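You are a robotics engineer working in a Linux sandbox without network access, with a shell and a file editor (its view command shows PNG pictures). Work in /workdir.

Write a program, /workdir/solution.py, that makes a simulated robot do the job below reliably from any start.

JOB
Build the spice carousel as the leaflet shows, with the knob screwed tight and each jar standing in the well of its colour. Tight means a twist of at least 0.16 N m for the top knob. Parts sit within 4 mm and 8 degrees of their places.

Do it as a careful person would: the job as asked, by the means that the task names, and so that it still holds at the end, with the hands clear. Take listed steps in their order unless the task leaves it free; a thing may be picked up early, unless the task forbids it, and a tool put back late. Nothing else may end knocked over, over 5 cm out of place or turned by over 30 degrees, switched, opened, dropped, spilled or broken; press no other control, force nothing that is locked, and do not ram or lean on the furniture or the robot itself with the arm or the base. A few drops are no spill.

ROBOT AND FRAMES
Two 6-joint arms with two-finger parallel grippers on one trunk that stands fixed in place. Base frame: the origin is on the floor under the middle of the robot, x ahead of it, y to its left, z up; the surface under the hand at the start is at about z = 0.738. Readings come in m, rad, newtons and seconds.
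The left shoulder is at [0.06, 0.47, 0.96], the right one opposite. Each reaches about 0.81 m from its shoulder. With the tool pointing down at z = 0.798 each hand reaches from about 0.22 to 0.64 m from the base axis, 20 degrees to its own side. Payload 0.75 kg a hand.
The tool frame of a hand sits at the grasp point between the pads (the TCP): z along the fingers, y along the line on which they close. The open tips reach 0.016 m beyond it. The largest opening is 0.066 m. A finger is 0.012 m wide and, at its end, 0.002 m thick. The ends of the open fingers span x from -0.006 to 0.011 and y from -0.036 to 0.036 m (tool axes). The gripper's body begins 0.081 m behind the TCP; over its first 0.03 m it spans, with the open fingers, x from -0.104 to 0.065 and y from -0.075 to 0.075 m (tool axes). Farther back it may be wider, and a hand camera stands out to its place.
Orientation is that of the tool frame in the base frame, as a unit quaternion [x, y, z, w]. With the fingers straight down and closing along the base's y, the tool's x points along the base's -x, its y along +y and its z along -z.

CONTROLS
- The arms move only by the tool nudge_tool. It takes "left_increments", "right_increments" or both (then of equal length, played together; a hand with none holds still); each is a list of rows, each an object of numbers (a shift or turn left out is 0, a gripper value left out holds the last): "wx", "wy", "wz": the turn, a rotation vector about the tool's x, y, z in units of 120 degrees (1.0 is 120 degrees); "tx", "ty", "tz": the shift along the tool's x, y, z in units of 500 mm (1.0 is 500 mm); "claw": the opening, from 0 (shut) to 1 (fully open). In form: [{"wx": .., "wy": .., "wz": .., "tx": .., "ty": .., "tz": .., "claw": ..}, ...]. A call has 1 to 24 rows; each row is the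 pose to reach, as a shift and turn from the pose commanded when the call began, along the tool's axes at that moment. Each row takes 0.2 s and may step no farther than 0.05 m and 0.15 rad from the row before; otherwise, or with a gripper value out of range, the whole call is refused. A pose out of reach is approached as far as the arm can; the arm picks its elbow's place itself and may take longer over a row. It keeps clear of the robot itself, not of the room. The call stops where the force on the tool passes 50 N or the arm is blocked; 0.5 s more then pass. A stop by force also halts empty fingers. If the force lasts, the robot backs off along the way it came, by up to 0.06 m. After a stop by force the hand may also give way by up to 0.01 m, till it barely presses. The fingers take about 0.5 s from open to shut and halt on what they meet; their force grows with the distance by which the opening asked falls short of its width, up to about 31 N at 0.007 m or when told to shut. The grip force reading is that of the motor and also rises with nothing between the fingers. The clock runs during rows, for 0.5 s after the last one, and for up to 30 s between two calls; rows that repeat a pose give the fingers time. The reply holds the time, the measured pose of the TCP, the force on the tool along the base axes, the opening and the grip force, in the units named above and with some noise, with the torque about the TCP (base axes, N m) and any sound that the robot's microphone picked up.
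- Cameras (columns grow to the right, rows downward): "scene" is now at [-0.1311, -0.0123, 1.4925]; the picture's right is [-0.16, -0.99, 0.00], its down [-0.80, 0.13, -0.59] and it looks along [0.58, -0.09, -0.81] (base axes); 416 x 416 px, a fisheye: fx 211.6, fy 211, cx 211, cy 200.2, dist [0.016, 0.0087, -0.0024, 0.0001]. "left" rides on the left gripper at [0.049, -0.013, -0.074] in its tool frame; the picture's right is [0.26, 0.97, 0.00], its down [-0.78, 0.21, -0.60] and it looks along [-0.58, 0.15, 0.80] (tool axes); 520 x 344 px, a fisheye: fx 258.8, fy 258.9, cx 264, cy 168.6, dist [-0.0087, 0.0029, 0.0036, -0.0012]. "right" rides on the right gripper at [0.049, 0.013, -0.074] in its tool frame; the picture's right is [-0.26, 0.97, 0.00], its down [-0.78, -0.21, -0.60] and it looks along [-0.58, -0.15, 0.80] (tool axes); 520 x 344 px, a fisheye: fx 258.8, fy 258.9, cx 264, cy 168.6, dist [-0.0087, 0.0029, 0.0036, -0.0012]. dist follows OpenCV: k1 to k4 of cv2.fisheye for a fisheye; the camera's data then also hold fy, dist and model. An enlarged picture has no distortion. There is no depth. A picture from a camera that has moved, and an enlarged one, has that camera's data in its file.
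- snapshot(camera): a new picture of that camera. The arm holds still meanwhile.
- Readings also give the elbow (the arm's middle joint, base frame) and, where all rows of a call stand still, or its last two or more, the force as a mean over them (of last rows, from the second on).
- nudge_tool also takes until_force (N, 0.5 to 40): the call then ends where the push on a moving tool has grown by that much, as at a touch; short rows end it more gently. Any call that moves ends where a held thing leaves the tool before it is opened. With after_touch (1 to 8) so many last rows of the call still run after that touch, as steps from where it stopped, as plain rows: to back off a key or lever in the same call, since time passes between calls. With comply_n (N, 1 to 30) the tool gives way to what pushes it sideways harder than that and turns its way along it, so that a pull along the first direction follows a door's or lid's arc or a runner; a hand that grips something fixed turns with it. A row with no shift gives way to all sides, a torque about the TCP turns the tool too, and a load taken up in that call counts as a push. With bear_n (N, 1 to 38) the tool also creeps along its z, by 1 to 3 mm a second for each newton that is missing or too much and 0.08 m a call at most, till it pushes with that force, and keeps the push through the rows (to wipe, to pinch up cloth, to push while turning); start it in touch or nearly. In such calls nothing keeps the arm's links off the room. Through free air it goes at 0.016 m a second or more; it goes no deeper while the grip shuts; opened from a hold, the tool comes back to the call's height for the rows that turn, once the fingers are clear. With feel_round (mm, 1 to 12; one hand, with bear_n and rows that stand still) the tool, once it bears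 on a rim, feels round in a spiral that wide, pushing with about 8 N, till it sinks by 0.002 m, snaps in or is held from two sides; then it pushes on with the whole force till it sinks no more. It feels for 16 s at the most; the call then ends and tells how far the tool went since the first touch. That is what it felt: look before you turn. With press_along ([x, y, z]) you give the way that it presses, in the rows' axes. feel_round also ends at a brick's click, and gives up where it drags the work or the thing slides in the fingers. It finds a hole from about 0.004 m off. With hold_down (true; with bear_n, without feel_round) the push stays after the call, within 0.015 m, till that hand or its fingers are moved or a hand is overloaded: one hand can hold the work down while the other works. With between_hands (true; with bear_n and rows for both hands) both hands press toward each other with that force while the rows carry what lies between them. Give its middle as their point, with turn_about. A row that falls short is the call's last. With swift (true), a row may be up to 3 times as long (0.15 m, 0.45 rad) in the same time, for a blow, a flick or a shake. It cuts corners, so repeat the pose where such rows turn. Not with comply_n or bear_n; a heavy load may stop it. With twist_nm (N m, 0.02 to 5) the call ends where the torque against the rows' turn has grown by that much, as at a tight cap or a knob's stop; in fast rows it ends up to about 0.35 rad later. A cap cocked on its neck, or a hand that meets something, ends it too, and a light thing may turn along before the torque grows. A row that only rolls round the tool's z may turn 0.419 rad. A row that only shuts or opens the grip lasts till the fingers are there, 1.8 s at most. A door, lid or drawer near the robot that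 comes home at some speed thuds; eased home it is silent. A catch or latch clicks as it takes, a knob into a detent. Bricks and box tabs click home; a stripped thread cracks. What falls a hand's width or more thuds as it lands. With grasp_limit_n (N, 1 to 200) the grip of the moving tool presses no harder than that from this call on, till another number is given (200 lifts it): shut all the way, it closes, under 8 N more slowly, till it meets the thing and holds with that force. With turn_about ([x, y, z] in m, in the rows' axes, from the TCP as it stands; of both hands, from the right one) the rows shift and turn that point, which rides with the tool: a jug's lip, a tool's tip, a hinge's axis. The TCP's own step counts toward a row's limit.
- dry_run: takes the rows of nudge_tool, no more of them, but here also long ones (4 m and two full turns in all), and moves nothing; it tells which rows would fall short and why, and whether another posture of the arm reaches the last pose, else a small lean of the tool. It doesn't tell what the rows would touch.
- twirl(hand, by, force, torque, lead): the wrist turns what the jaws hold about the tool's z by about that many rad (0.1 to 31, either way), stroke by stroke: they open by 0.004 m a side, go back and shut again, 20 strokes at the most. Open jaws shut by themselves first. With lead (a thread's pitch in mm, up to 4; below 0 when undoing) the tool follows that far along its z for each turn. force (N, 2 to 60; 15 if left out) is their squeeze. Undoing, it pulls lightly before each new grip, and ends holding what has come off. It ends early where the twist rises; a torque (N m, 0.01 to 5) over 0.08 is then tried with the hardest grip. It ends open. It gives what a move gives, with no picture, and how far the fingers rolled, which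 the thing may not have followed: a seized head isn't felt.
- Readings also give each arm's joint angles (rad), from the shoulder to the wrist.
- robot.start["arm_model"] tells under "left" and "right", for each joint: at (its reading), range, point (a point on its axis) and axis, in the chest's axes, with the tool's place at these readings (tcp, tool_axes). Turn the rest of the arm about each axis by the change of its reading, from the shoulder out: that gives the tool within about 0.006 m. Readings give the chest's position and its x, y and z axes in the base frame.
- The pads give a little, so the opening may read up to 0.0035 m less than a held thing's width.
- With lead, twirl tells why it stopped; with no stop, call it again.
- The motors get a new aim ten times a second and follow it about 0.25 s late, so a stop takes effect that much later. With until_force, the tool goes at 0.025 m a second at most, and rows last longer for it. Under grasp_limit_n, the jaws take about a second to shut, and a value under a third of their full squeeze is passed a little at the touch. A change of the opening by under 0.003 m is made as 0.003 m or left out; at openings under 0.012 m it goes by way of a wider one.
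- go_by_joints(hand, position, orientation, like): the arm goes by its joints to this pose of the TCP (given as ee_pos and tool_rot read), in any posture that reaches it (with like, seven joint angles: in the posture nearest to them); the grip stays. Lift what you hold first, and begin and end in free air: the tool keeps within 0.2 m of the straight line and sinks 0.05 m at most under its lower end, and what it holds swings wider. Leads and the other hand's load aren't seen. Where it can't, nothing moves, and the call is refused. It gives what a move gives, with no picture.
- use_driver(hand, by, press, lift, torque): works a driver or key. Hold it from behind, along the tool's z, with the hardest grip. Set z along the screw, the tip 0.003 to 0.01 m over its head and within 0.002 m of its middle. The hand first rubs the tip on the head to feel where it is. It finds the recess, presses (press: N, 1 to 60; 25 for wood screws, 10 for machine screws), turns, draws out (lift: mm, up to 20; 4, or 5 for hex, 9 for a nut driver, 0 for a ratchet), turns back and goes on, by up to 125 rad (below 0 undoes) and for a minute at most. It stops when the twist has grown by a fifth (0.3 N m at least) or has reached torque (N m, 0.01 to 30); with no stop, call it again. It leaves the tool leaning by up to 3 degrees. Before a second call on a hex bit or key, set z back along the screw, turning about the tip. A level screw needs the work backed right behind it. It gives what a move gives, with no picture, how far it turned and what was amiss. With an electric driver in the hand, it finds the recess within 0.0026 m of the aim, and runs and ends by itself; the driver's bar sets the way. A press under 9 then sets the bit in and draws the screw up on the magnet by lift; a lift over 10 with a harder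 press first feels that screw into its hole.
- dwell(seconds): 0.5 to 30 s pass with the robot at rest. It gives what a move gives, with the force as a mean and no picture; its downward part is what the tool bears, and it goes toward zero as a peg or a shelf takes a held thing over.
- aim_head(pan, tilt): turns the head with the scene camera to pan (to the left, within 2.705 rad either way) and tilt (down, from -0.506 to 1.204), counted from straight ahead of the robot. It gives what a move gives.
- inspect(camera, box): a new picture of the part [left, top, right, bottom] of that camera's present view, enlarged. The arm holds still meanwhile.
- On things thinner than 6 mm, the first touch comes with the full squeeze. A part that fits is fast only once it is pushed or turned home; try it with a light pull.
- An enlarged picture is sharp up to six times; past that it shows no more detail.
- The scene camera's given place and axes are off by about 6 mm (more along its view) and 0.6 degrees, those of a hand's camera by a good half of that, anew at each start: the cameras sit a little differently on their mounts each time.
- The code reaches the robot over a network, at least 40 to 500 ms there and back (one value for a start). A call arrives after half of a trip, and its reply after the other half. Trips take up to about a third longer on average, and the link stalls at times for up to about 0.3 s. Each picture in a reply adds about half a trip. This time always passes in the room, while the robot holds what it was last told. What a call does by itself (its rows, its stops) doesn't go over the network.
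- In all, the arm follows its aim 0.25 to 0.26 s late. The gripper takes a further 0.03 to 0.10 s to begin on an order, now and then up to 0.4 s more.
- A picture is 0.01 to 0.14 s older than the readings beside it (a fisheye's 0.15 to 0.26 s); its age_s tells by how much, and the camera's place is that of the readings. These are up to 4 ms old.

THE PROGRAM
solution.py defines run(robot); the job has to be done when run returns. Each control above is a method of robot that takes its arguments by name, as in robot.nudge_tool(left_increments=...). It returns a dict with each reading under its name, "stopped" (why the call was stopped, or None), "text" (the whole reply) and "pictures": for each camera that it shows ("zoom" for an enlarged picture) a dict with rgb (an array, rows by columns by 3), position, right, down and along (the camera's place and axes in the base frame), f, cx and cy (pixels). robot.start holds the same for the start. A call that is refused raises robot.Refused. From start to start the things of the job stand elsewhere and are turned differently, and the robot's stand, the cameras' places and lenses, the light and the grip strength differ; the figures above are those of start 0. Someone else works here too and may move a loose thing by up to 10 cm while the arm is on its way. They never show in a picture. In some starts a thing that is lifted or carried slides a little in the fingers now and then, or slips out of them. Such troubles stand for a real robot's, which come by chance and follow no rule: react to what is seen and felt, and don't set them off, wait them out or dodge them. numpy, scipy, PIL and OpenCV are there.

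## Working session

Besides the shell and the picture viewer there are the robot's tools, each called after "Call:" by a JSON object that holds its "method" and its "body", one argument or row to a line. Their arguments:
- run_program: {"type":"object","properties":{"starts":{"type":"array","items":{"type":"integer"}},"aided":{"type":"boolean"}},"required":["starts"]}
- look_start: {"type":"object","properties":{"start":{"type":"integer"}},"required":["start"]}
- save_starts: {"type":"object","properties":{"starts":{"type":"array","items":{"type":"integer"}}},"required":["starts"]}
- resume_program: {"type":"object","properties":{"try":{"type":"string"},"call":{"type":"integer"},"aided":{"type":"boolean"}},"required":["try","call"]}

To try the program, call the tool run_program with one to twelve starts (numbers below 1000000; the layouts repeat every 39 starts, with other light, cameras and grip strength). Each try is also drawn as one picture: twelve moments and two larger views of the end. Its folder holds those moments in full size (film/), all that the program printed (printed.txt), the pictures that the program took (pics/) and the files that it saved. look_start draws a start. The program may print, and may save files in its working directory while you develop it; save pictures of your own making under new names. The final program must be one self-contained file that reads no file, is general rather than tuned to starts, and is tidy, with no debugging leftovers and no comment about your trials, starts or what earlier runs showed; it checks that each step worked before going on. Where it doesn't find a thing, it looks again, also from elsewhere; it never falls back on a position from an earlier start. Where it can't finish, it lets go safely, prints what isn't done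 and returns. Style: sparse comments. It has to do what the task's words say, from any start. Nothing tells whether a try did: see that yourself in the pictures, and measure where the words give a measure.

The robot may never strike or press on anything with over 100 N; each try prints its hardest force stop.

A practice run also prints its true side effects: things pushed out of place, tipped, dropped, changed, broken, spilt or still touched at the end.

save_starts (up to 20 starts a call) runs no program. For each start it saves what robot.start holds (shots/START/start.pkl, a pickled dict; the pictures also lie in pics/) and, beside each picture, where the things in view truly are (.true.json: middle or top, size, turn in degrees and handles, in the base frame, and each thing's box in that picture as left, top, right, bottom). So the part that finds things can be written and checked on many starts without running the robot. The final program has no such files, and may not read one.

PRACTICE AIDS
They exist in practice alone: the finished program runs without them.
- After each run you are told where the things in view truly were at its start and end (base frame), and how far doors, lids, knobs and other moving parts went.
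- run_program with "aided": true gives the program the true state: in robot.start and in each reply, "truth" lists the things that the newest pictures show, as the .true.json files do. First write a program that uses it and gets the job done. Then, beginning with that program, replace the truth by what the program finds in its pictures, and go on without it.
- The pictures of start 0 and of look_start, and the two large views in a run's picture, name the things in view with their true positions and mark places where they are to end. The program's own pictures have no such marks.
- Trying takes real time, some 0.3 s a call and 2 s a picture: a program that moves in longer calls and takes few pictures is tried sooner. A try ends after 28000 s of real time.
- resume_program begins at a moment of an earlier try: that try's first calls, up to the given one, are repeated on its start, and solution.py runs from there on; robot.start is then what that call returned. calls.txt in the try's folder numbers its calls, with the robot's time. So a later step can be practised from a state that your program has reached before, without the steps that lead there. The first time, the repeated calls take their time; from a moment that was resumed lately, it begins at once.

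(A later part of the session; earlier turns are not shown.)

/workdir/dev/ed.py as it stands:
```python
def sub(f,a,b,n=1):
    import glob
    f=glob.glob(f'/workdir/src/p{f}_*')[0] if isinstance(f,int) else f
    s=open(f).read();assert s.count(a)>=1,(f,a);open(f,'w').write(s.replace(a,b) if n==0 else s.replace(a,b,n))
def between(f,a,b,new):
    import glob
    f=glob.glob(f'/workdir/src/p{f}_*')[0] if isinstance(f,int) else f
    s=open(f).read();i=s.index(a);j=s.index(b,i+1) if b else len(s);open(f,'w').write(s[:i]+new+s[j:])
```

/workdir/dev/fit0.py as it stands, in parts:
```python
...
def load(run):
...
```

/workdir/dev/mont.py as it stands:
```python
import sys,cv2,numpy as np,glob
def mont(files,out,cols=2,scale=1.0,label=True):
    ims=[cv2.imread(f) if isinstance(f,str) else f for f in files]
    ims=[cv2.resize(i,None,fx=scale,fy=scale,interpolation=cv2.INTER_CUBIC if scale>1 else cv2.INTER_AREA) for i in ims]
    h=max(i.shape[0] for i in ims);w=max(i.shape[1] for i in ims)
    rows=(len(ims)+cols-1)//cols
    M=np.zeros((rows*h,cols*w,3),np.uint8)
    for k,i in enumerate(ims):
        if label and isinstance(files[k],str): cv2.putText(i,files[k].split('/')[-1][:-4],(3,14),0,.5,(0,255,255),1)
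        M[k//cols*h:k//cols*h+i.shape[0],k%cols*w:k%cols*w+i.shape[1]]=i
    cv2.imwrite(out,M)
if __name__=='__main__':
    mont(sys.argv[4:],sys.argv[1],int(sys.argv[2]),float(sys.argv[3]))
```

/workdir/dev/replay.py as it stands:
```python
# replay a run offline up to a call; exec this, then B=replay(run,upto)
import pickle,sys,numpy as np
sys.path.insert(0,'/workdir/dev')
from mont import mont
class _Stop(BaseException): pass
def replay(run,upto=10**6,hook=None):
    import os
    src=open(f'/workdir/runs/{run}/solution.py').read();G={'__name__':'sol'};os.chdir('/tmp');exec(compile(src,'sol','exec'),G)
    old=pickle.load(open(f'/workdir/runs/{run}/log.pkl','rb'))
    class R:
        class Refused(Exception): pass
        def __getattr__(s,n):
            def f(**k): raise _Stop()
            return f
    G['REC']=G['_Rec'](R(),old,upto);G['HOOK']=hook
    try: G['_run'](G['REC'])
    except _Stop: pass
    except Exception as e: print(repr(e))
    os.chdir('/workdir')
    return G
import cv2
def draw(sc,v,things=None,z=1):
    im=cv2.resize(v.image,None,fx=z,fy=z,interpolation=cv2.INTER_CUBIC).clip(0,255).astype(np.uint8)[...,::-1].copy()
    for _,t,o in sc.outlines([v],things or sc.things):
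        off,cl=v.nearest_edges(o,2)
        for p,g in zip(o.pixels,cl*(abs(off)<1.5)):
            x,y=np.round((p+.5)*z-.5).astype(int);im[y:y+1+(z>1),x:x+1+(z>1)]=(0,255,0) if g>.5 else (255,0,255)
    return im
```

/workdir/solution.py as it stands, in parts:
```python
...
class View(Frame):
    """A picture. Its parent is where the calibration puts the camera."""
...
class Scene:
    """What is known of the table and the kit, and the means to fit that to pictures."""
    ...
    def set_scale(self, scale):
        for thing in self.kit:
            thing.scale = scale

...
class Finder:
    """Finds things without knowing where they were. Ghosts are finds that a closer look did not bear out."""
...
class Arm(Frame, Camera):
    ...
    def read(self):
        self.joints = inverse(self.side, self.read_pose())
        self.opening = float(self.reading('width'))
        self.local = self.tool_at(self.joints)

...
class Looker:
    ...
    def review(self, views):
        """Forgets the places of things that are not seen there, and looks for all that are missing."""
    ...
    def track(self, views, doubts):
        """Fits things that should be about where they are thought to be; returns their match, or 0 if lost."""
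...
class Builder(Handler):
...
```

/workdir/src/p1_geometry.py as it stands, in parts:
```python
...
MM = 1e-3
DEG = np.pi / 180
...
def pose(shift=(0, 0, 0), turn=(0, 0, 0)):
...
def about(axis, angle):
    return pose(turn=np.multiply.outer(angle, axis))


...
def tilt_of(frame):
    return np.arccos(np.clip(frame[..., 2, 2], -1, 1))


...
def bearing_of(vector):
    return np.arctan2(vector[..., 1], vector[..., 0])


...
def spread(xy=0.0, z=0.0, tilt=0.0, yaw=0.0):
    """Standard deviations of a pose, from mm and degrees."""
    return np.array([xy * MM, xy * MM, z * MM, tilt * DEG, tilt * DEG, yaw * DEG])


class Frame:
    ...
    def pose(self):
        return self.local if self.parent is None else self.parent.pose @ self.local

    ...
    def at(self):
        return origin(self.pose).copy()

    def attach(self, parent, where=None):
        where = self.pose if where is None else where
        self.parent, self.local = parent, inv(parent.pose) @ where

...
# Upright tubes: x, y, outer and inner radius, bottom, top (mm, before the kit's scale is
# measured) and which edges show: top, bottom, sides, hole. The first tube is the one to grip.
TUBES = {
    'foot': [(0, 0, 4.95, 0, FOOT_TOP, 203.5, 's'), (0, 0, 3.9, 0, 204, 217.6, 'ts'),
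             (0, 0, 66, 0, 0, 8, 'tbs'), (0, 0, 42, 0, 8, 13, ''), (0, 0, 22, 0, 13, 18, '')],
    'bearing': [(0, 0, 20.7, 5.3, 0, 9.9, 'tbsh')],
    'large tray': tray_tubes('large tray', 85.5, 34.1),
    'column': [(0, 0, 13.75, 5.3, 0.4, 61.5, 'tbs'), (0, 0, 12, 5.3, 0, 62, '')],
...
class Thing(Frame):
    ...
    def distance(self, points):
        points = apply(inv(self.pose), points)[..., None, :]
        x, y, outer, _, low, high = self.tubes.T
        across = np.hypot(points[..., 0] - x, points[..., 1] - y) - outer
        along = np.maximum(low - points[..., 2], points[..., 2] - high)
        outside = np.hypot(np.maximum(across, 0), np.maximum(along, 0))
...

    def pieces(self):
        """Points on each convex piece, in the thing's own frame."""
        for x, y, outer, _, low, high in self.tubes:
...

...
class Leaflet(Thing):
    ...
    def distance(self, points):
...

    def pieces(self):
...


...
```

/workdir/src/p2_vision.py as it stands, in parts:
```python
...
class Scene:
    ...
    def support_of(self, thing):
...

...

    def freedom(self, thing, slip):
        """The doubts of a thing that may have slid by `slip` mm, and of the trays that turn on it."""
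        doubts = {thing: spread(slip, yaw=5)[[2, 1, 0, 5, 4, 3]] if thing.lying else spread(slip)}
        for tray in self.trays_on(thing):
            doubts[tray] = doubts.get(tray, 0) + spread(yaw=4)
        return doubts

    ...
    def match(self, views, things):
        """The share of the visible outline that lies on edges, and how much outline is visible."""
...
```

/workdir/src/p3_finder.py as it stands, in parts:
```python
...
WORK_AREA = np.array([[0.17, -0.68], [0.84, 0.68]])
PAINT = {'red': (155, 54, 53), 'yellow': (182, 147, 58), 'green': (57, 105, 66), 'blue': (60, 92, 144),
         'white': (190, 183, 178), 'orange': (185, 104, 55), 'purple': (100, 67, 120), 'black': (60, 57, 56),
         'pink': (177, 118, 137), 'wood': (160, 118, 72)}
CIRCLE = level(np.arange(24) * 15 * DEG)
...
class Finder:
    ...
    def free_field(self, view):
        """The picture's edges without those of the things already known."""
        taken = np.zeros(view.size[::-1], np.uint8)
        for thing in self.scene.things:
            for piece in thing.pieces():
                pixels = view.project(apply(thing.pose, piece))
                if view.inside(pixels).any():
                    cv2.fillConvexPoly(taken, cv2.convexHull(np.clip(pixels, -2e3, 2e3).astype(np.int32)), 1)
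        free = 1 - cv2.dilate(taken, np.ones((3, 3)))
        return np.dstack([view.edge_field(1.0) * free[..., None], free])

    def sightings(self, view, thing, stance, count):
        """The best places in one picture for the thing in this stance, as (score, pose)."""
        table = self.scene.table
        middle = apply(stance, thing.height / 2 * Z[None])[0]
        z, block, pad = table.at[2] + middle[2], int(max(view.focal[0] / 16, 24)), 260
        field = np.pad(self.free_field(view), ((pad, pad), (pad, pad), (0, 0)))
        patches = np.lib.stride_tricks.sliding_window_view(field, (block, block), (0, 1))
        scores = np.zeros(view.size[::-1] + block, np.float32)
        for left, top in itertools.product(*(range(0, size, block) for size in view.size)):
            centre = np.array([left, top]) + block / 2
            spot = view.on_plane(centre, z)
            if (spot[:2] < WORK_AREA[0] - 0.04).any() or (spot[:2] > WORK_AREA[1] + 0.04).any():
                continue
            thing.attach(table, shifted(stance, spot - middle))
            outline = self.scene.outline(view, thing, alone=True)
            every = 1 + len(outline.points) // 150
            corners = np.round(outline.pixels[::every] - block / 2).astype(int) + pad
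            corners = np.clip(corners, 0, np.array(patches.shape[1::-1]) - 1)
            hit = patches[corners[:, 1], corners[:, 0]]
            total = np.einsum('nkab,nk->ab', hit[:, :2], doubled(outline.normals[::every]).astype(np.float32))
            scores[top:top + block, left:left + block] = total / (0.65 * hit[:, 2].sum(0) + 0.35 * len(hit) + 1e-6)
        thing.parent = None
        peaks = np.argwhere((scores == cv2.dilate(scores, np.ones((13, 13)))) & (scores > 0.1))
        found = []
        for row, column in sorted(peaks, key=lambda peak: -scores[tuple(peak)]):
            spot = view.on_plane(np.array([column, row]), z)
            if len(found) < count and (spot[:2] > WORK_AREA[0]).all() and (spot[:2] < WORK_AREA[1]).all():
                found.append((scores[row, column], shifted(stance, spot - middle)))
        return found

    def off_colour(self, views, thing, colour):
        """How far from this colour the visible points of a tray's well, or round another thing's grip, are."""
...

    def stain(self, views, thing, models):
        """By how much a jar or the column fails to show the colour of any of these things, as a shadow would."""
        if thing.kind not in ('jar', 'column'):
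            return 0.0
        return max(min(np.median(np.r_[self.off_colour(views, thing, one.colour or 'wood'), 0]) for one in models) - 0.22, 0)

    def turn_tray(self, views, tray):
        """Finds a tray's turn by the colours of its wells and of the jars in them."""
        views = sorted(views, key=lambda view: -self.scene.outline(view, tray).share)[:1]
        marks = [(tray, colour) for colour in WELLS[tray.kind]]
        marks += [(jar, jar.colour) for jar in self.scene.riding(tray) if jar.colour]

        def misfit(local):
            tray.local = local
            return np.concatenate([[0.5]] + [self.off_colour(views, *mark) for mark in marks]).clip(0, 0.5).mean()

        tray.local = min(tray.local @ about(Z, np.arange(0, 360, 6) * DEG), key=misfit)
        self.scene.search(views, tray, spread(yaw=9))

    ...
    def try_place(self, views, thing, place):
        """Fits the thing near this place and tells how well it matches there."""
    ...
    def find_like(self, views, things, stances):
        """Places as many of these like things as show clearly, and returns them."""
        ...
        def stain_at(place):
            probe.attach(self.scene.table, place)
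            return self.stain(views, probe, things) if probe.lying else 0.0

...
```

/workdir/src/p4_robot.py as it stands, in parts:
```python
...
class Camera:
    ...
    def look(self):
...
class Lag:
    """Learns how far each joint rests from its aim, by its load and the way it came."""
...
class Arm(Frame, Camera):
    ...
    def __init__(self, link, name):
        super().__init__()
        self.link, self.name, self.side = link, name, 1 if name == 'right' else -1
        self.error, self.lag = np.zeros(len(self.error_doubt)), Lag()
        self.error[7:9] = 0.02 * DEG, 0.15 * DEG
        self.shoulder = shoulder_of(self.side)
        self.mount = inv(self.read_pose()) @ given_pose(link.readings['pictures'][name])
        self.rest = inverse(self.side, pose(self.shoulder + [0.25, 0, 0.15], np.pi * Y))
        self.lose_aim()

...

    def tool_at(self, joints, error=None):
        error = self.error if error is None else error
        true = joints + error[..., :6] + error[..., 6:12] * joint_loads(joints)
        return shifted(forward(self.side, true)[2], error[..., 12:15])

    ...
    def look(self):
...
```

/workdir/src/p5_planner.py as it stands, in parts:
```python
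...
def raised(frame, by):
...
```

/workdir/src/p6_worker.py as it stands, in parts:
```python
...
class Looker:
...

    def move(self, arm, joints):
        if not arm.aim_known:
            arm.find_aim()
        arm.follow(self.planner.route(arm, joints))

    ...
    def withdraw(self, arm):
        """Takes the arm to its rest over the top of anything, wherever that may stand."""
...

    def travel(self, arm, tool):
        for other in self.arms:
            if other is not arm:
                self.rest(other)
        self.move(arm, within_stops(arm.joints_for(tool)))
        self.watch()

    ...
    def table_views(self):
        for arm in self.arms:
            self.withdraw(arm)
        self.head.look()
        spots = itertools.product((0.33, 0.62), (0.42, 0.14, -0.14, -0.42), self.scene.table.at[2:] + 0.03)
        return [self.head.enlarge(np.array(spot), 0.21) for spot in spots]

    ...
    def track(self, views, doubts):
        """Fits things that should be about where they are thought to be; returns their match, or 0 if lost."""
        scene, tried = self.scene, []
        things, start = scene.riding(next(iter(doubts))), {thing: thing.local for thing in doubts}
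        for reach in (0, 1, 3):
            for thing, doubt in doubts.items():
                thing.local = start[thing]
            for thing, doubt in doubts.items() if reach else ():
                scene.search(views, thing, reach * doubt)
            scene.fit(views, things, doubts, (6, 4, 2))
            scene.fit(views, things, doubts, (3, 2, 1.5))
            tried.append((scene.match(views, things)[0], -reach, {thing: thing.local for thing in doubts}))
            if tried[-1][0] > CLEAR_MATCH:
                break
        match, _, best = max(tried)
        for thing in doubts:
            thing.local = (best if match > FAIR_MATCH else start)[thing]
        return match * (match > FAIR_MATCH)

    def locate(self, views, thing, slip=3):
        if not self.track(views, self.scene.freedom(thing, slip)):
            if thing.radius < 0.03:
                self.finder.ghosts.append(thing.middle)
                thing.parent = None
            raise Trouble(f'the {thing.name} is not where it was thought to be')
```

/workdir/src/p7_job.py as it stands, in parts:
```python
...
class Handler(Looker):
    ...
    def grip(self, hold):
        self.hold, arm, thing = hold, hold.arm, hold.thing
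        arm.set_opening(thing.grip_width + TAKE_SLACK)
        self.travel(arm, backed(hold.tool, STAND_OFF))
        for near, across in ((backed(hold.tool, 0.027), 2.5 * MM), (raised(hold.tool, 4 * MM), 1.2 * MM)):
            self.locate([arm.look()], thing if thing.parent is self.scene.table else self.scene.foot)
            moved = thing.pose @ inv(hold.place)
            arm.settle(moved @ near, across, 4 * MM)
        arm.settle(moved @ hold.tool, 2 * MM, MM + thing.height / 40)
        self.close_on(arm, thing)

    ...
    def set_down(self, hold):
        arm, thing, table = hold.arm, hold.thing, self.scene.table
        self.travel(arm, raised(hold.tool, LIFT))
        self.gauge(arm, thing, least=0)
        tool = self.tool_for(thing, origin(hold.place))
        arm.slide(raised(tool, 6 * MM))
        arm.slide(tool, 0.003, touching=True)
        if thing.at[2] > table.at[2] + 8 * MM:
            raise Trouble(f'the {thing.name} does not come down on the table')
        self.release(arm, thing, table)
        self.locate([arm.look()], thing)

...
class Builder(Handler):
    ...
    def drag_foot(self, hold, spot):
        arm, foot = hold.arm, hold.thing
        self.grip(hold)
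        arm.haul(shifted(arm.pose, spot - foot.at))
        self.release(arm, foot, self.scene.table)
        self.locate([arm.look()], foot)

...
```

View /tmp/m.png

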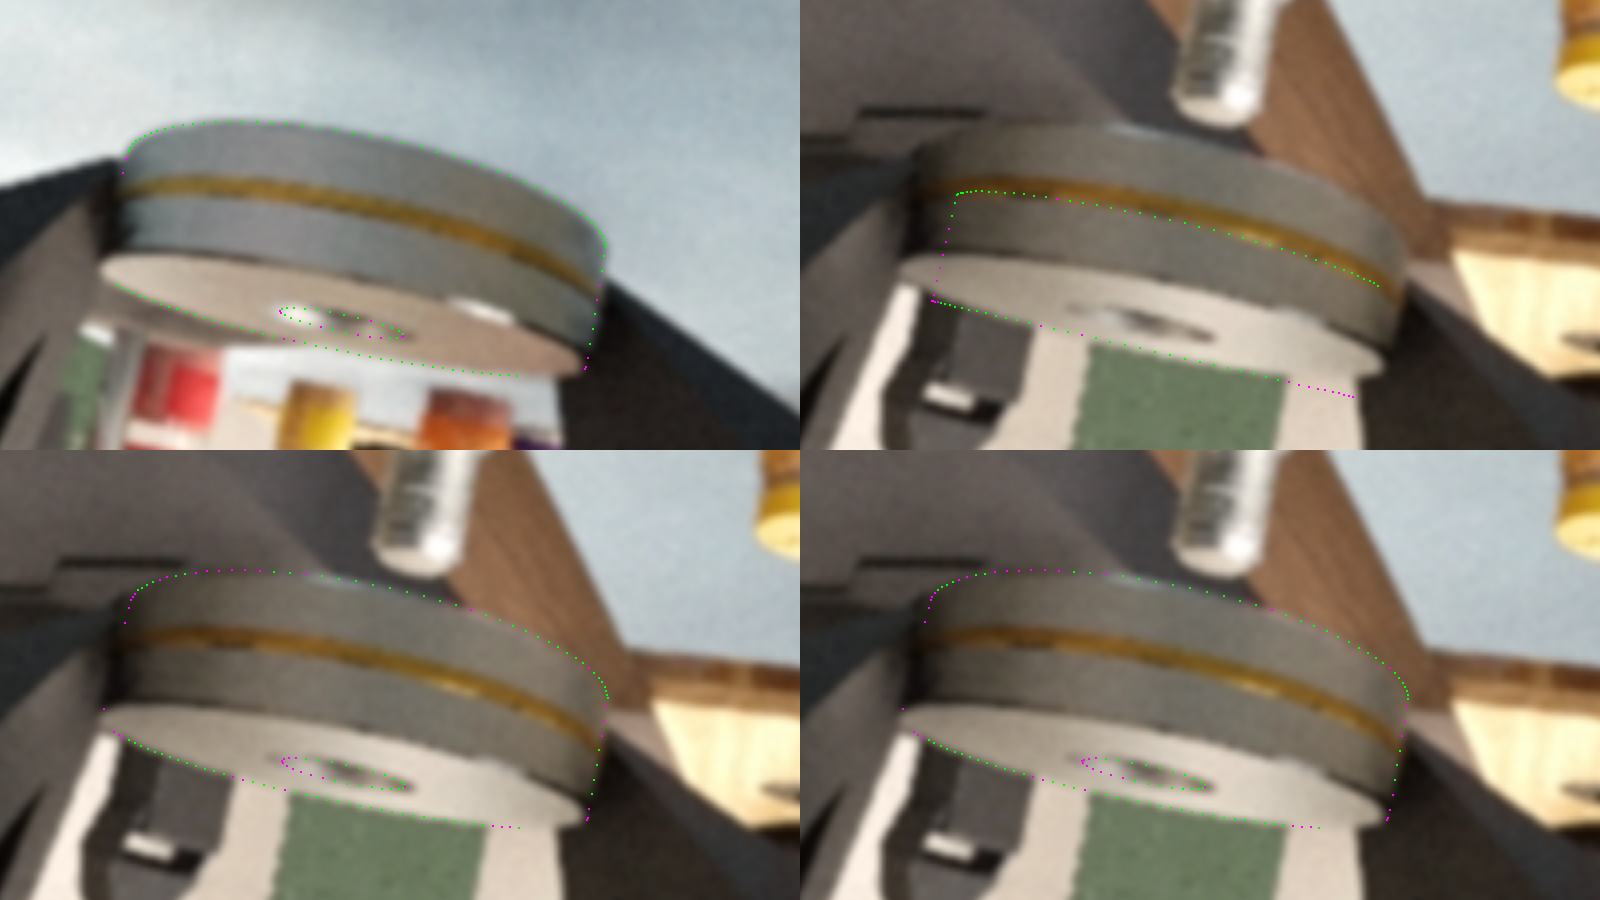

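```bash
cd /workdir && sed -n 1,18p src/p1*; sed -n 76,115p src/p1*; sed -n 146,250p src/p1*; sed -n 324,368p src/p1*
```

```text
"""Builds the spice carousel in the leaflet's order.

All parts are found and measured by fitting their outlines to the pictures; the same
fit calibrates the arms and cameras. Each step is checked, and after any trouble the
hands are emptied and the table is surveyed anew.
"""
import contextlib
import functools
import itertools
from collections import Counter, namedtuple

import cv2
import numpy as np
from numpy.linalg import inv, norm
from scipy.optimize import linear_sum_assignment
from scipy.spatial import ConvexHull, cKDTree
from scipy.spatial.transform import Rotation

    return np.stack([np.cos(angle), np.sin(angle), np.zeros_like(angle)], -1)


def upright(frame, at):
    """The frame set on the point `at` with its z turned straight up the shortest way."""
    out = pose(turn=unit(np.cross(axis_of(frame), Z)) * tilt_of(frame)) @ frame
    out[:3, 3] = at
    return out


def spread(xy=0.0, z=0.0, tilt=0.0, yaw=0.0):
    """Standard deviations of a pose, from mm and degrees."""
    return np.array([xy * MM, xy * MM, z * MM, tilt * DEG, tilt * DEG, yaw * DEG])


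class Frame:
    def __init__(self, parent=None, local=None):
        self.parent = parent
        self.local = np.eye(4) if local is None else local

    @property
    def pose(self):
        return self.local if self.parent is None else self.parent.pose @ self.local

    @property
    def at(self):
        return origin(self.pose).copy()

    def attach(self, parent, where=None):
        where = self.pose if where is None else where
        self.parent, self.local = parent, inv(parent.pose) @ where

    def lineage(self):
        return [self] + (self.parent.lineage() if self.parent else [])

    def adjoint(self):
        """Maps a small move in this frame's axes to a twist about the base's origin."""
        axes = self.pose[:3, :3]
        return np.block([[axes, np.cross(self.at, axes.T).T], [np.zeros((3, 3)), axes]])

class Thing(Frame):
    def __init__(self, kind, colour=None):
        super().__init__()
        self.kind, self.colour = kind, colour
        self.name = f'{colour} {kind}' if colour else kind
        self.shape = np.array([tube[:6] for tube in TUBES[kind]]) * MM
        self.edges = [tube[6] for tube in TUBES[kind]]
        self.scale = 1.0

    @property
    def known(self):
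        return not isinstance(self.lineage()[-1], Thing)

    @property
    def lying(self):
        return tilt_of(self.pose) > 1

    @property
    def tubes(self):
        return self.shape * self.scale

    @property
    def height(self):
        return self.tubes[:, 5].max()

    @property
    def radius(self):
        return self.tubes[:, 2].max()

    @property
    def grip_width(self):
        return 2 * self.tubes[0, 2]

    @property
    def middle(self):
        return self.at + axis_of(self.pose) * self.height / 2

    @property
    def top(self):
        return self.at + axis_of(self.pose) * self.height

    @property
    def bulk(self):
        return np.hypot(self.radius, self.height / 2)

    def outline(self, eye, spacing):
        """Edge points and their tangents in the thing's own frame, as seen from `eye` there."""
        points, tangents = [], []
        for (x, y, outer, inner, low, high), edges in zip(self.tubes, self.edges):
            centre = np.array([x, y, 0])
            for edge, radius, z in (('t', outer, high), ('b', outer, low), ('h', inner, high), ('h', inner, low)):
                if edge not in edges:
                    continue
                count = int(np.clip(2 * np.pi * radius / spacing, 10, 140))
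                out = level(np.arange(count) * 2 * np.pi / count)
                rim = centre + radius * out + z * Z
                wall_shows = (((eye - rim) * out).sum(1) > 0) == (edge != 'h')
                face_shows = eye[2] > z if z == high else eye[2] < z
                keep = wall_shows | face_shows if edge == 'b' else wall_shows != face_shows
                if edge == 'h' and radius < 0.01:
                    keep[:] = face_shows
                points.append(rim[keep])
                tangents.append(np.cross(Z, out[keep]))
            away = norm((eye - centre)[:2])
            if 's' in edges and away > 1.2 * outer:
                count = int(min((high - low) * away / norm(eye) / spacing, 50))
                heights = low + (high - low) * (np.arange(count) + 0.5) / max(count, 1)
                for side in (1, -1):
                    foot = centre + outer * level(bearing_of(eye - centre) + side * np.arccos(outer / away))
                    points.append(foot + np.outer(heights, Z))
                    tangents.append(np.tile(Z, (count, 1)))
        return np.vstack(points), np.vstack(tangents)

    def hides(self, points, eye):
        back = inv(self.pose)
        points = apply(back, points)[:, None]
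        ray = apply(back, eye[None]) - points + 1e-9
        x, y, outer, inner, low, high = (self.tubes + np.array([0, 0, -1, 1, 1, -1]) * 0.3 * MM).T
        px, py = points[..., 0] - x, points[..., 1] - y
        flat = ray[..., 0] ** 2 + ray[..., 1] ** 2
        nearest = -(px * ray[..., 0] + py * ray[..., 1]) / flat
        wide, narrow = (np.sqrt(np.maximum(nearest ** 2 - (px ** 2 + py ** 2 - r ** 2) / flat, 0))
                        for r in (outer, inner))
        ends = (np.array([low, high])[:, None] - points[..., 2]) / ray[..., 2]
        enter = np.maximum(np.maximum(nearest - wide, ends.min(0)), 0)
        leave = np.minimum(np.minimum(nearest + wide, ends.max(0)), 1)
        return ((enter < leave) & ((enter < nearest - narrow) | (leave > nearest + narrow))).any(1)

    def distance(self, points):
        points = apply(inv(self.pose), points)[..., None, :]
        x, y, outer, _, low, high = self.tubes.T
        across = np.hypot(points[..., 0] - x, points[..., 1] - y) - outer
        along = np.maximum(low - points[..., 2], points[..., 2] - high)
        outside = np.hypot(np.maximum(across, 0), np.maximum(along, 0))
        return (outside + np.minimum(np.maximum(across, along), 0)).min(-1)

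    def pieces(self):
        """Points on each convex piece, in the thing's own frame."""
        for x, y, outer, _, low, high in self.tubes:
            ring = [x, y, 0] + outer * level(np.arange(0, 2 * np.pi, min(0.012 / outer, 0.53)))
            yield np.vstack([ring + z * Z for z in np.linspace(low, high, 2 + int((high - low) / 0.025))])

    def skin(self):
        return np.vstack(list(self.pieces()))

def shoulder_of(side):
    """`side` is 1 for the right arm and -1 for the left."""
    return np.array([0.06, -0.47 * side, 0.96])


def forward(side, joints):
    """The elbow, the wrist and the tool's pose."""
    waist, shoulder, elbow, roll, pitch, spin = np.moveaxis(joints, -1, 0)
    base = pose(shoulder_of(side)) @ about(Z, side * waist)
    elbow = base @ about(Y, shoulder + ELBOW_OFFSET) @ pose(UPPER_ARM * Z) @ about(Y, elbow - ELBOW_OFFSET)
    wrist = elbow @ pose(FOREARM * Z) @ about(Z, side * roll) @ about(Y, pitch) @ about(Z, side * spin)
    return origin(elbow), origin(wrist), wrist @ pose(HAND * Z)


def inverse(side, tool):
    reach = origin(tool) - HAND * axis_of(tool) - shoulder_of(side)
    length, heading = norm(reach, axis=-1), bearing_of(reach)
    bend = np.arccos(np.clip((length ** 2 - UPPER_ARM ** 2 - FOREARM ** 2) / (2 * UPPER_ARM * FOREARM), -1, 1))
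    lift = np.arccos(reach[..., 2] / length) - np.arctan2(FOREARM * np.sin(bend), UPPER_ARM + FOREARM * np.cos(bend))
    wrist = about(Y, -lift - bend) @ about(Z, -heading) @ tool
    return np.stack([side * heading, lift - ELBOW_OFFSET, bend + ELBOW_OFFSET,
                     side * np.arctan2(wrist[..., 1, 2], wrist[..., 0, 2]), tilt_of(wrist),
                     side * np.arctan2(wrist[..., 2, 1], -wrist[..., 2, 0])], -1)


def joint_loads(joints):
    """Roughly the torque of the arm's own weight on each joint."""
    _, shoulder, elbow, roll, pitch, _ = np.moveaxis(joints, -1, 0)
    slope = shoulder + elbow
    hand = np.sin(slope) * np.cos(pitch) + np.cos(slope) * np.sin(pitch) * np.cos(roll)
    loads = np.zeros_like(joints)
    loads[..., 2] = 3.4 * np.sin(slope) + 0.6 * hand
    loads[..., 1] = 6.2 * np.sin(shoulder + ELBOW_OFFSET) + loads[..., 2]
    loads[..., 3] = -0.6 * np.sin(slope) * np.sin(pitch) * np.sin(roll)
    loads[..., 4] = 0.6 * (np.cos(slope) * np.sin(pitch) + np.sin(slope) * np.cos(pitch) * np.cos(roll))
    return loads


def yield_per_newton(side, joints):
    """How far each joint gives way to a push on the fingers from below."""
    tools = forward(side, joints[..., None, :] + 1e-6 * np.eye(7, 6))[2]
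    heights = (origin(tools) + 0.01 * axis_of(tools))[..., 2]
    return (heights[..., :6] - heights[..., 6:]) / 1e-6 / JOINT_STIFFNESS
```

```bash
cd /workdir && df -h . | tail -1; du -sh runs; mkdir -p dev/cases; cat > dev/mkcases.py <<'E'
# mkcases.py run... : saves the scene before each track() and review() call
exec(open('/workdir/dev/replay.py').read())
import os,inspect
for run in sys.argv[1:]:
    src=open(f'/workdir/runs/{run}/solution.py').read();G={'__name__':'sol'};os.makedirs(f'/tmp/w{os.getpid()}',exist_ok=True);os.chdir(f'/tmp/w{os.getpid()}');exec(compile(src,'sol','exec'),G)
    old=pickle.load(open(f'/workdir/runs/{run}/log.pkl','rb'));C=[]
    class R:
        class Refused(Exception): pass
        def __getattr__(s,n):
            def f(**k): raise _Stop()
            return f
    vi=G['View'].__init__
    def vi2(s,p,*a,**k): vi(s,p,*a,**k);s.pic=p
    G['View'].__init__=vi2
    def wrap(name):
        f=getattr(G['Looker'],name)
        def g(s,views,*a,**k):
            sc=s.scene;nm=lambda p:'table' if p is sc.table else getattr(p,'name',None)
            if not a or all(nm(t) for t in a[0]):
                C.append(dict(what=name,n=len(G['REC'].log),by=[x.function for x in inspect.stack(0)[1:] if x.function!='g'][:3],scale=sc.foot.scale,table=sc.table.local,
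                 things={t.name:(nm(t.parent),t.local.copy()) for t in sc.kit+[sc.leaflet]},arms={x.name:x.local for x in s.arms},
                 views=[(v.rig.name,v.pic,v.pose,v.screens) for v in views],doubts={t.name:d for t,d in a[0].items()} if a else {},
                 truth={G['_NAMES'].get(k,k):v for k,v in G['REC'].truth.items()}))
            return f(s,views,*a,**k)
        setattr(G['Looker'],name,g)
    wrap('track');wrap('review')
    G['REC']=G['_Rec'](R(),old,10**6);G['print']=lambda *a,**k:0
    try: G['_run'](G['REC'])
    except (_Stop,RuntimeError): pass
    pickle.dump(C,open(f'/workdir/dev/cases/{run}.pkl','wb'));print(run,len(C),flush=True)
E
cat > dev/cases.py <<'E'
exec(open('/workdir/dev/load.py').read())
class Rig(Frame):
    error=None
    def camera_pose(s,v,e): return v.given
def setup(c):
    L=Builder.__new__(Builder);sc=L.scene=Scene();L.finder=Finder(sc);L.hold=None;sc.set_scale(c['scale']);sc.table.local=c['table']
    F={t.name:t for t in sc.kit+[sc.leaflet]};F['table']=sc.table;F[None]=None
    for n in('left','right','scene'): F[n]=Rig(None,c['arms'].get(n));F[n].name=n
    for n,(p,l) in c['things'].items(): F[n].parent=F[p];F[n].local=None if l is None else l.copy()
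    V=[]
    for n,pic,p,scr in c['views']:
        v=View(pic,F[n]);v.parent.local=p;v.screens=scr;V.append(v)
    return L,F,V,{F[n]:d.copy() for n,d in c['doubts'].items()}
def cases(pat='*',what='track'):
    for f in sorted(glob.glob(f'/workdir/dev/cases/{pat}.pkl')):
        for c in pickle.load(open(f,'rb')):
            if c['what']==what: c['run']=f.split('/')[-1][:-4];yield c
def err(c,t): return (t.middle-c['truth'][t.name]['centre'])*1e3
def show(ims,n=4):
    h=max(i.shape[0] for i in ims);w=max(i.shape[1] for i in ims);ims=[np.pad(i,((0,h-i.shape[0]),(0,w-i.shape[1]),(0,0))) for i in ims];n=min(n,len(ims));ims+=[ims[0]*0]*(-len(ims)%n)
    cv2.imwrite('/tmp/m.png',np.vstack([np.hstack(ims[k:k+n]) for k in range(0,len(ims),n)]))
E
export OMP_NUM_THREADS=1
(python3 dev/mkcases.py 036_start{3,4,5,7} 037_start8 > /tmp/c1.txt 2>&1 &) ; timeout 570 python3 dev/mkcases.py 035_start0 037_start{2,3,6,9} 2>&1 | tail; cat /tmp/c1.txt
```

```text
/dev/vda        252G  6.3G   75G   8% /
4.8G	runs
035_start0 25
037_start2 368
037_start3 229
037_start6 164
037_start9 209
036_start3 201
036_start4 284
036_start5 216
```

```bash
cd /workdir && sleep 60; cat /tmp/c1.txt | tail -2; cat > /tmp/a.py <<'E'
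exec(open('/workdir/dev/cases.py').read())
from collections import defaultdict
S=defaultdict(list)
for c in cases():
    if c['by'][0]!='insert': continue
    for z in (0,1,2.5):
        L,F,V,D=setup(c);sc=L.scene;t=[t for t in sc.kit if isinstance(t.parent,Rig)][0];D[sc.foot][2]=z*MM
        m=L.track(V,D)
        if not m: continue
        s=sc.support_of(t);S[t.kind if not t.colour else 'jar'+s.kind,z].append(np.r_[m,err(c,s)-err(c,t)])
for k,v in sorted(S.items()):
    v=np.array(v);r=norm(v[:,1:3],axis=1);print(k,len(v),'m %.2f min %.2f'%(v[:,0].mean(),v[:,0].min()),'xy med %.2f max %.1f'%(np.median(r),r.max()),'z mean %.1f rms %.1f max %.1f'%(v[:,3].mean(),np.sqrt((v[:,3]**2).mean()),abs(v[:,3]).max()))
E
python3 /tmp/a.py
```

```text
036_start5 216
036_start7 255
('bearing', 0) 12 m 0.80 min 0.68 xy med 4.00 max 11.2 z mean -0.2 rms 0.4 max 1.3
('bearing', 1) 12 m 0.82 min 0.67 xy med 4.40 max 11.1 z mean 0.1 rms 0.5 max 0.8
('bearing', 2.5) 12 m 0.81 min 0.62 xy med 4.44 max 11.9 z mean 0.1 rms 0.5 max 0.8
('column', 0) 6 m 0.82 min 0.79 xy med 0.89 max 1.9 z mean -0.2 rms 0.9 max 1.3
('column', 1) 6 m 0.82 min 0.77 xy med 0.86 max 1.8 z mean -0.8 rms 1.1 max 1.7
('column', 2.5) 6 m 0.83 min 0.77 xy med 0.87 max 1.9 z mean -1.3 rms 1.6 max 2.2
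('jarlarge tray', 0) 39 m 0.78 min 0.59 xy med 0.76 max 2.9 z mean -0.3 rms 1.0 max 2.9
('jarlarge tray', 1) 39 m 0.80 min 0.58 xy med 0.64 max 3.0 z mean 0.4 rms 0.8 max 2.0
('jarlarge tray', 2.5) 39 m 0.79 min 0.57 xy med 0.63 max 3.0 z mean 0.4 rms 0.8 max 2.0
('jarsmall tray', 0) 24 m 0.74 min 0.62 xy med 0.90 max 2.3 z mean -0.2 rms 0.6 max 1.5
('jarsmall tray', 1) 24 m 0.74 min 0.64 xy med 0.88 max 2.2 z mean 0.2 rms 0.7 max 2.2
('jarsmall tray', 2.5) 24 m 0.74 min 0.64 xy med 0.88 max 2.2 z mean 0.3 rms 0.7 max 2.2
('knob', 0) 7 m 0.81 min 0.70 xy med 1.19 max 2.1 z mean 1.8 rms 2.1 max 3.7
('knob', 1) 7 m 0.81 min 0.70 xy med 1.34 max 2.2 z mean 2.5 rms 2.6 max 3.9
('knob', 2.5) 7 m 0.80 min 0.70 xy med 1.34 max 2.2 z mean 2.5 rms 2.7 max 4.0
```

```bash
cd /workdir && python3 - <<'E'
exec(open('dev/ed.py').read())
sub(1,"""                keep = wall_shows | face_shows if edge == 'b' else wall_shows != face_shows""",
"""                keep = wall_shows | face_shows if edge == 'b' or 'c' in edges else wall_shows != face_shows""")
sub(1,"which edges show: top, bottom, sides, hole. The first","which edges show: top, bottom, sides, hole, creases. The first")
sub(6,"""            tried.append((scene.match(views, things)[0], -reach, {thing: thing.local for thing in doubts}))
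""","""            match = scene.match(views, things)[0]
            tried.append((match - 0.03 * reach, match, reach, {thing: thing.local for thing in doubts}))
""")
sub(6,"match, _, best = max(tried)","_, match, _, best = max(tried)")
E
cat > /tmp/a.py <<'E'
exec(open('/workdir/dev/cases.py').read())
from collections import defaultdict
S=defaultdict(list);CS=[c for c in cases() if c['by'][0]=='locate' and c['by'][1]=='grip' or c['by'][0]=='gauge' and 'bearing' in c['doubts']]
b0=TUBES['bearing'];b1=[(0,0,20.7,5.3,0,9.9,'tbshc')];b2=b1+[(0,0,20.7,5.3,z,9.9,'b') for z in(4.2,5.7)]
for c in CS:
    if c['run']=='037_start6' and 250<c['n']<400: continue
    for bm,z in itertools.product(range(3 if 'bearing' in c['doubts'] else 1),(0,2) if c['by'][0]=='locate' else (1,)):
        TUBES['bearing']=(b0,b1,b2)[bm]
        L,F,V,D=setup(c);sc=L.scene;t=next(iter(D));
        if t.lying: continue
        D[t][2]=z*MM;z0=t.at[2];base=np.median([err(c,o) for o in sc.kit if o.parent is sc.table and o.name in c['truth']],0)
        m=L.track(V,D)
        if m: S[t.kind,c['by'][0],bm,z].append(np.r_[m,(err(c,t)-base)[:2],(t.at[2]-z0)*1e3,tilt_of(t.pose)/DEG])
for k,v in sorted(S.items()):
    v=np.array(v);r=norm(v[:,1:3],axis=1);print(*k,len(v),'m %.2f min %.2f'%(v[:,0].mean(),v[:,0].min()),'xy med %.2f max %.1f'%(np.median(r),r.max()),'z mean %.1f sd %.1f max %.1f'%(v[:,3].mean(),v[:,3].std(),abs(v[:,3]).max()),'tilt %.1f'%v[:,4].mean())
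E
python3 /tmp/a.py
```

```text
bearing gauge 0 1 46 m 0.78 min 0.67 xy med 1.23 max 5.8 z mean 0.2 sd 0.5 max 1.9 tilt 0.6
bearing gauge 1 1 46 m 0.83 min 0.74 xy med 1.26 max 5.6 z mean 0.2 sd 0.5 max 1.6 tilt 0.6
bearing gauge 2 1 46 m 0.82 min 0.72 xy med 1.23 max 5.6 z mean 0.2 sd 0.5 max 1.8 tilt 0.7
bearing locate 0 0 25 m 0.80 min 0.67 xy med 1.52 max 10.1 z mean 0.0 sd 0.0 max 0.0 tilt 0.0
bearing locate 0 2 25 m 0.81 min 0.68 xy med 1.42 max 8.2 z mean 0.3 sd 1.0 max 3.2 tilt 0.0
bearing locate 1 0 25 m 0.82 min 0.65 xy med 1.54 max 9.8 z mean 0.0 sd 0.0 max 0.0 tilt 0.0
bearing locate 1 2 25 m 0.83 min 0.67 xy med 1.43 max 4.1 z mean 0.1 sd 1.0 max 3.1 tilt 0.0
bearing locate 2 0 25 m 0.77 min 0.58 xy med 1.68 max 9.9 z mean 0.0 sd 0.0 max 0.0 tilt 0.0
bearing locate 2 2 25 m 0.78 min 0.67 xy med 1.61 max 3.9 z mean 0.1 sd 1.0 max 3.0 tilt 0.0
column locate 0 0 14 m 0.97 min 0.81 xy med 1.32 max 2.2 z mean 0.0 sd 0.0 max 0.0 tilt 0.0
column locate 0 2 14 m 0.97 min 0.83 xy med 1.17 max 2.0 z mean 0.9 sd 0.4 max 1.6 tilt 0.0
foot locate 0 0 54 m 0.85 min 0.54 xy med 0.89 max 4.1 z mean -0.0 sd 0.0 max 0.0 tilt 0.0
foot locate 0 2 54 m 0.86 min 0.63 xy med 0.89 max 2.7 z mean 0.4 sd 0.7 max 3.5 tilt 0.0
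jar locate 0 0 136 m 0.92 min 0.62 xy med 1.24 max 4.7 z mean -0.0 sd 0.0 max 0.0 tilt 0.0
jar locate 0 2 136 m 0.93 min 0.79 xy med 1.13 max 4.6 z mean 0.0 sd 0.8 max 3.3 tilt 0.0
knob locate 0 0 24 m 0.84 min 0.73 xy med 0.99 max 2.7 z mean -0.0 sd 0.0 max 0.0 tilt 0.0
knob locate 0 2 24 m 0.86 min 0.77 xy med 0.84 max 3.0 z mean -0.1 sd 0.8 max 1.7 tilt 0.0
large tray locate 0 0 18 m 0.76 min 0.55 xy med 1.89 max 5.9 z mean 0.0 sd 0.0 max 0.0 tilt 0.0
large tray locate 0 2 23 m 0.80 min 0.70 xy med 2.48 max 3.2 z mean -0.6 sd 1.0 max 2.2 tilt 0.0
small tray locate 0 0 14 m 0.83 min 0.72 xy med 2.14 max 5.0 z mean 0.0 sd 0.0 max 0.0 tilt 0.0
small tray locate 0 2 14 m 0.83 min 0.72 xy med 1.95 max 4.7 z mean 0.6 sd 0.6 max 1.7 tilt 0.0
```

```bash
cd /workdir && ls -la runs/*/log.pkl | awk '{printf "%s:%dM ", $9, $5/1e6}' | sed 's/runs\///g;s/\/log.pkl//g;s/_start/_/g'; echo; head -30 dev/t3.py | cut -c1-220
```

```text
006_0:7M 007_0:24M 007_5:24M 007_9:25M 010_1:13M 011_51:13M 011_52:13M 011_53:13M 011_55:13M 011_57:13M 011_59:13M 011_62:13M 011_66:13M 011_70:13M 011_75:13M 012_1:24M 013_1:23M 014_1:27M 015_1:30M 016_1:23M 017_1:23M 018_1:24M 019_1:27M 020_1:34M 021_1:28M 022_1:23M 023_1:33M 024_0:27M 024_2:27M 024_3:21M 025_1:37M 026_1:28M 027_0:29M 027_1:19M 028_0:20M 028_1:34M 029_0:115M 029_1:143M 030_1:109M 031_1:18M 032_1:52M 033_1:10M 034_1:11M 035_0:17M 036_2:213M 036_3:153M 036_4:214M 036_5:175M 036_6:132M 036_7:213M 037_10:201M 037_2:254M 037_3:178M 037_6:128M 037_8:107M 037_9:191M 
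from kin0 import *
import pickle,sys
from scipy.optimize import least_squares
np.set_printoptions(precision=2,suppress=True,linewidth=200)
for D in pickle.load(open(sys.argv[1],'rb')):
  for h in('left','right'):
    d=[x for x in D if x[0]==h];Q=[np.array(x[6][h+'_joint angles'])[[0,1,3,4,5,6]] for x in d]
    e=np.array([fk(h,q)[1]-x[6][h+'_ee_pos'] for q,x in zip(Q,d)])*1e3
    gs=[grav(h,q) for q in Q]
    for mode in (0,1,2):
        def res(x,raw=False):
            o=[]
            for q,g,(_,R0,p0,R,p,H,r,_) in zip(Q,gs,d):
                Ra,pa=fk(h,q)[:2];Rb,pb=fk(h,q+x[:6]+g*np.r_[0,x[12:16],0],x[19:23])[:2]
                Rm=Ra.T@R0@rv(x[9:12]);pm=Ra.T@(p0-pa)+x[6:9]
                B=rv(np.r_[x[23:25],0]);S=np.array([.06,.47*(1 if h=='left' else -1),.96])
                Rc=B@Rb@Rm;pc=S+B@(pb+Rb@pm-S)+x[16:19]
                o.append(np.r_[(pc+Rc[:,2]*.15-p-R[:,2]*.15)*1e3,np.degrees(Ro.from_matrix(Rc@R.T).as_rotvec())*(1 if raw else 4)])
            if raw: return np.array(o)
            sg=np.r_[[.05]*6,[.004]*3,[.008]*3,[.02 if mode else 1e-6]*4,[.005 if mode>1 else 1e-6]*7,[.01 if mode>1 else 1e-6]*2]
            return np.r_[np.ravel(o),x/sg*.5]
        s=least_squares(res,np.zeros(25),x_scale=.01,max_nfev=8,loss='soft_l1',f_scale=3);s=least_squares(res,s.x,x_scale=.01,max_nfev=10,loss='cauchy',f_scale=2);x=s.x;o=res(x,True)
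        print(h,mode,len(d),'off',np.degrees(x[:6]),'mnt',x[6:9]*1e3,np.degrees(x[9:12]),'sag',np.degrees(x[12:16]),'geo',x[16:23]*1e3 if mode>1 else '','res',1.48*np.median(abs(o),0))
  print(e.mean(0),e.std(0))
```

```bash
cd /workdir && python3 - <<'E'
exec(open('dev/ed.py').read())
sub(1,"(0, 0, 20.7, 5.3, 0, 9.9, 'tbsh')","(0, 0, 20.7, 5.3, 0, 9.9, 'tbshc')")
between(2,"    def freedom(","        for tray in",'''    def freedom(self, thing, slip, rise=0):
        """The doubts of a thing that may have slid by `slip` mm, and of the trays that turn on it."""
        doubts = {thing: spread(slip, rise, yaw=5)[[2, 1, 0, 5, 4, 3]] if thing.lying else spread(slip, rise)}
''')
sub(4,"""        self.error, self.lag = np.zeros(len(self.error_doubt)), Lag()
""","""        self.error, self.sunk, self.lag = np.zeros(len(self.error_doubt)), 0.0, Lag()
""")
sub(4,"""    def tool_at(self""",'''    def sink(self, by):
        """Notes that, in its present posture, the hand is so much lower than was thought."""
        self.error[14] -= by
        self.sunk += by
        self.read()

    def tool_at(self''')
sub(6,"""    def move(self, arm, joints):
""","""    def move(self, arm, joints):
        arm.sink(-arm.sunk)
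""")
sub(6,"""    def travel(self, arm, tool):
""","""    def travel(self, arm, tool):
        arm.sink(-arm.sunk)
""")
sub(6,"""    def move(self, arm, joints):
        arm.sink(-arm.sunk)
""","""    def move(self, arm, joints):
""")
sub(6,"""        for arm in self.arms:
            self.withdraw(arm)
        self.head.look()""","""        for arm in self.arms:
            self.withdraw(arm)
        self.head.look()""")
sub(6,"""    def locate(self, views, thing, slip=3):
        if not self.track(views, self.scene.freedom(thing, slip)):""","""    def locate(self, views, thing, slip=3, rise=0):
        if not self.track(views, self.scene.freedom(thing, slip, rise)):""")
sub(6,"""is not where it was thought to be')
""",'''is not where it was thought to be')

    def sight(self, arm, thing):
        """Locates a thing on the table from the hand, and by it the hand's own height."""
        height = thing.at[2]
        self.locate([arm.look()], thing, rise=2)
        arm.sink(thing.at[2] - height)
        thing.attach(thing.parent, raised(thing.pose, height - thing.at[2]))
''')
sub(7,"self.locate([arm.look()], thing if","self.sight(arm, thing if")
sub(7,"self.locate([arm.look()], thing)","self.sight(arm, thing)")
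sub(7,"self.locate([arm.look()], foot)","self.sight(arm, foot)")
# finder
sub(3,"'wood': (160, 118, 72)}","'column': (160, 118, 72), 'knob': (35, 35, 35)}")
sub(3,"""        for thing in self.scene.things:
            for piece in thing.pieces():""","""        for thing in set(self.scene.things) - {self.scene.leaflet}:
            for piece in thing.pieces():""")
sub(3,"""            if len(found) < count and (spot[:2] > WORK_AREA[0]).all() and (spot[:2] < WORK_AREA[1]).all():""","""            if len(found) < count and self.within_area(spot):""")
sub(3,"""            if (spot[:2] < WORK_AREA[0] - 0.04).any() or (spot[:2] > WORK_AREA[1] + 0.04).any():""","""            if not self.within_area(spot, 0.04):""")
sub(3,"""    def sightings(""",'''    def within_area(self, spot, margin=0.0):
        leaflet = self.scene.leaflet
        behind = leaflet.known and leaflet.distance(spot[None])[0] < -margin
        return not behind and (abs(spot[:2] - spot[:2].clip(*WORK_AREA)) <= margin).all()

    def sightings(''')
between(3,"    def stain(","    def turn_tray",'''    def stain(self, views, thing, models):
        """By how much a thing fails to show the colour of any of these, as a shadow or another part would."""
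        colours = {model.colour or model.kind for model in models} & set(PAINT)
        return max(min((np.median(np.r_[self.off_colour(views, thing, one), 0]) for one in colours), default=0) - 0.22, 0)

''')
sub(3,"if probe.lying else 0.0","if probe.lying or probe.kind == 'knob' else 0.0")
E
cat > /tmp/b.py <<'E'
exec(open('/workdir/dev/cases.py').read())
seen=set()
for c in cases(what='review'):
    if c['run'] in seen: continue
    seen.add(c['run']);c['views']=c['views'][:8]
    L,F,V,D=setup(c);sc=L.scene;f=L.finder
    if c['by'][0]!='first_survey': continue
    o=[c['run']];T=[]
    for t in sc.kit:
        if t.known:
            p=t.pose;m=f.try_place(V,t,p);T.append((t.kind,m,f.stain(V,t,[t]),sc.match(V,[t])[1]));t.attach(sc.table,p)
    for k in('jar','column','knob','bearing'): o.append('%s %.2f st %.2f'%(k[:3],min([x[1] for x in T if x[0]==k],default=0),max([x[2] for x in T if x[0]==k],default=0)))
    o.append('FALSE');tp=f.try_place
    for k,ly in(('jar',0),('column',0),('knob',0),('bearing',0),('jar',1),('column',1)):
        t=Thing(k);t.scale=sc.foot.scale;sc.kit.append(t);R=[]
        def tp2(v,t,p):
            m=tp(v,t,p);R.append((m-f.stain(v,t,sc.jars.values() if k=='jar' else [t]),sc.match(v,[t])[1],*t.at[:2]));return m
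        f.try_place=tp2
        f.find_like(V,[t],about(Z, bearing_of(CIRCLE)) @ pose(TUBES[k][0][2] * sc.mm * Z, np.pi / 2 * Y) if ly else [np.eye(4)]);sc.kit.pop()
        o.append(k[:3]+'L'*ly+' %.2f/%.1f(%.2f,%.2f)'%max(R))
    print(*o,flush=True)
E
python3 /tmp/b.py
```

```text
036_start3 jar 0.85 st 0.00 col 1.00 st 0.00 kno 0.91 st 0.00 bea 0.88 st 0.00 FALSE jar 0.73/2.0(0.31,-0.01) col 0.66/1.3(0.24,0.38) kno 0.00/1.0(0.36,-0.13) bea 0.00/2.5(0.55,0.30) jarL 0.00/2.9(0.59,0.28) colL 0.66/1.5(0.23,0.08)
036_start4 jar 0.89 st 0.00 col 0.96 st 0.00 kno 0.98 st 0.00 bea 0.82 st 0.00 FALSE jar 0.57/2.0(0.54,-0.14) col 0.53/1.0(0.73,0.65) kno 0.00/2.9(0.38,0.02) bea 0.00/2.0(0.42,-0.15) jarL 0.57/1.9(0.62,0.60) colL 0.62/1.0(0.27,-0.65)
036_start5 jar 0.83 st 0.00 col 0.96 st 0.00 kno 0.91 st 0.00 bea 0.76 st 0.00 FALSE jar 0.59/2.0(0.52,-0.10) col 0.69/1.8(0.60,-0.56) kno 0.00/0.8(0.31,-0.06) bea 0.00/2.4(0.49,-0.03) jarL 0.00/3.8(0.65,0.01) colL 0.70/1.0(0.44,-0.65)
036_start7 jar 0.87 st 0.00 col 0.98 st 0.00 kno 0.96 st 0.00 bea 0.85 st 0.00 FALSE jar 0.52/2.7(0.46,0.07) col 0.47/1.0(0.24,0.53) kno 0.00/0.9(0.33,-0.13) bea 0.00/2.5(0.57,-0.28) jarL 0.61/1.0(0.22,0.65) colL 0.58/0.4(0.21,0.66)
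037_start2 jar 0.87 st 0.00 col 0.97 st 0.00 kno 0.89 st 0.22 bea 0.00 st 0.00 FALSE jar 0.55/1.0(0.34,-0.15) col 0.66/1.8(0.63,-0.60) kno 0.86/3.1(0.48,-0.05) bea 0.55/3.0(0.48,-0.05) jarL 0.00/2.6(0.55,0.35) colL 0.71/1.0(0.39,-0.67)
037_start3 jar 0.86 st 0.00 col 1.00 st 0.00 kno 0.96 st 0.00 bea 0.88 st 0.00 FALSE jar 0.70/2.0(0.31,-0.01) col 0.65/1.3(0.24,0.38) kno 0.00/0.9(0.35,-0.13) bea 0.00/2.5(0.55,0.30) jarL 0.00/2.7(0.60,0.32) colL 0.64/1.5(0.23,0.08)
037_start6 jar 0.85 st 0.00 col 0.96 st 0.00 kno 0.93 st 0.00 bea 0.88 st 0.00 FALSE jar 0.60/1.9(0.37,0.16) col 0.59/1.0(0.82,0.63) kno 0.00/2.4(0.43,0.09) bea 0.00/2.4(0.57,-0.03) jarL 0.46/1.6(0.24,-0.21) colL 0.68/1.0(0.23,-0.56)
037_start8 jar 0.86 st 0.00 col 1.00 st 0.00 kno 0.95 st 0.00 bea 0.78 st 0.00 FALSE jar 0.52/2.0(0.42,0.15) col 0.66/1.7(0.64,-0.60) kno 0.00/3.5(0.63,-0.03) bea 0.00/3.3(0.52,0.26) jarL 0.00/3.4(0.57,0.28) colL 0.68/1.5(0.23,-0.07)
037_start9 jar 0.81 st 0.00 col 1.00 st 0.00 kno 0.00 st 0.00 bea 0.83 st 0.00 FALSE jar 0.47/2.6(0.39,0.18) col 0.66/2.0(0.58,-0.59) kno 0.00/1.4(0.42,0.19) bea 0.00/2.6(0.58,-0.02) jarL 0.00/3.6(0.62,-0.04) colL 0.71/1.0(0.38,-0.67)
```

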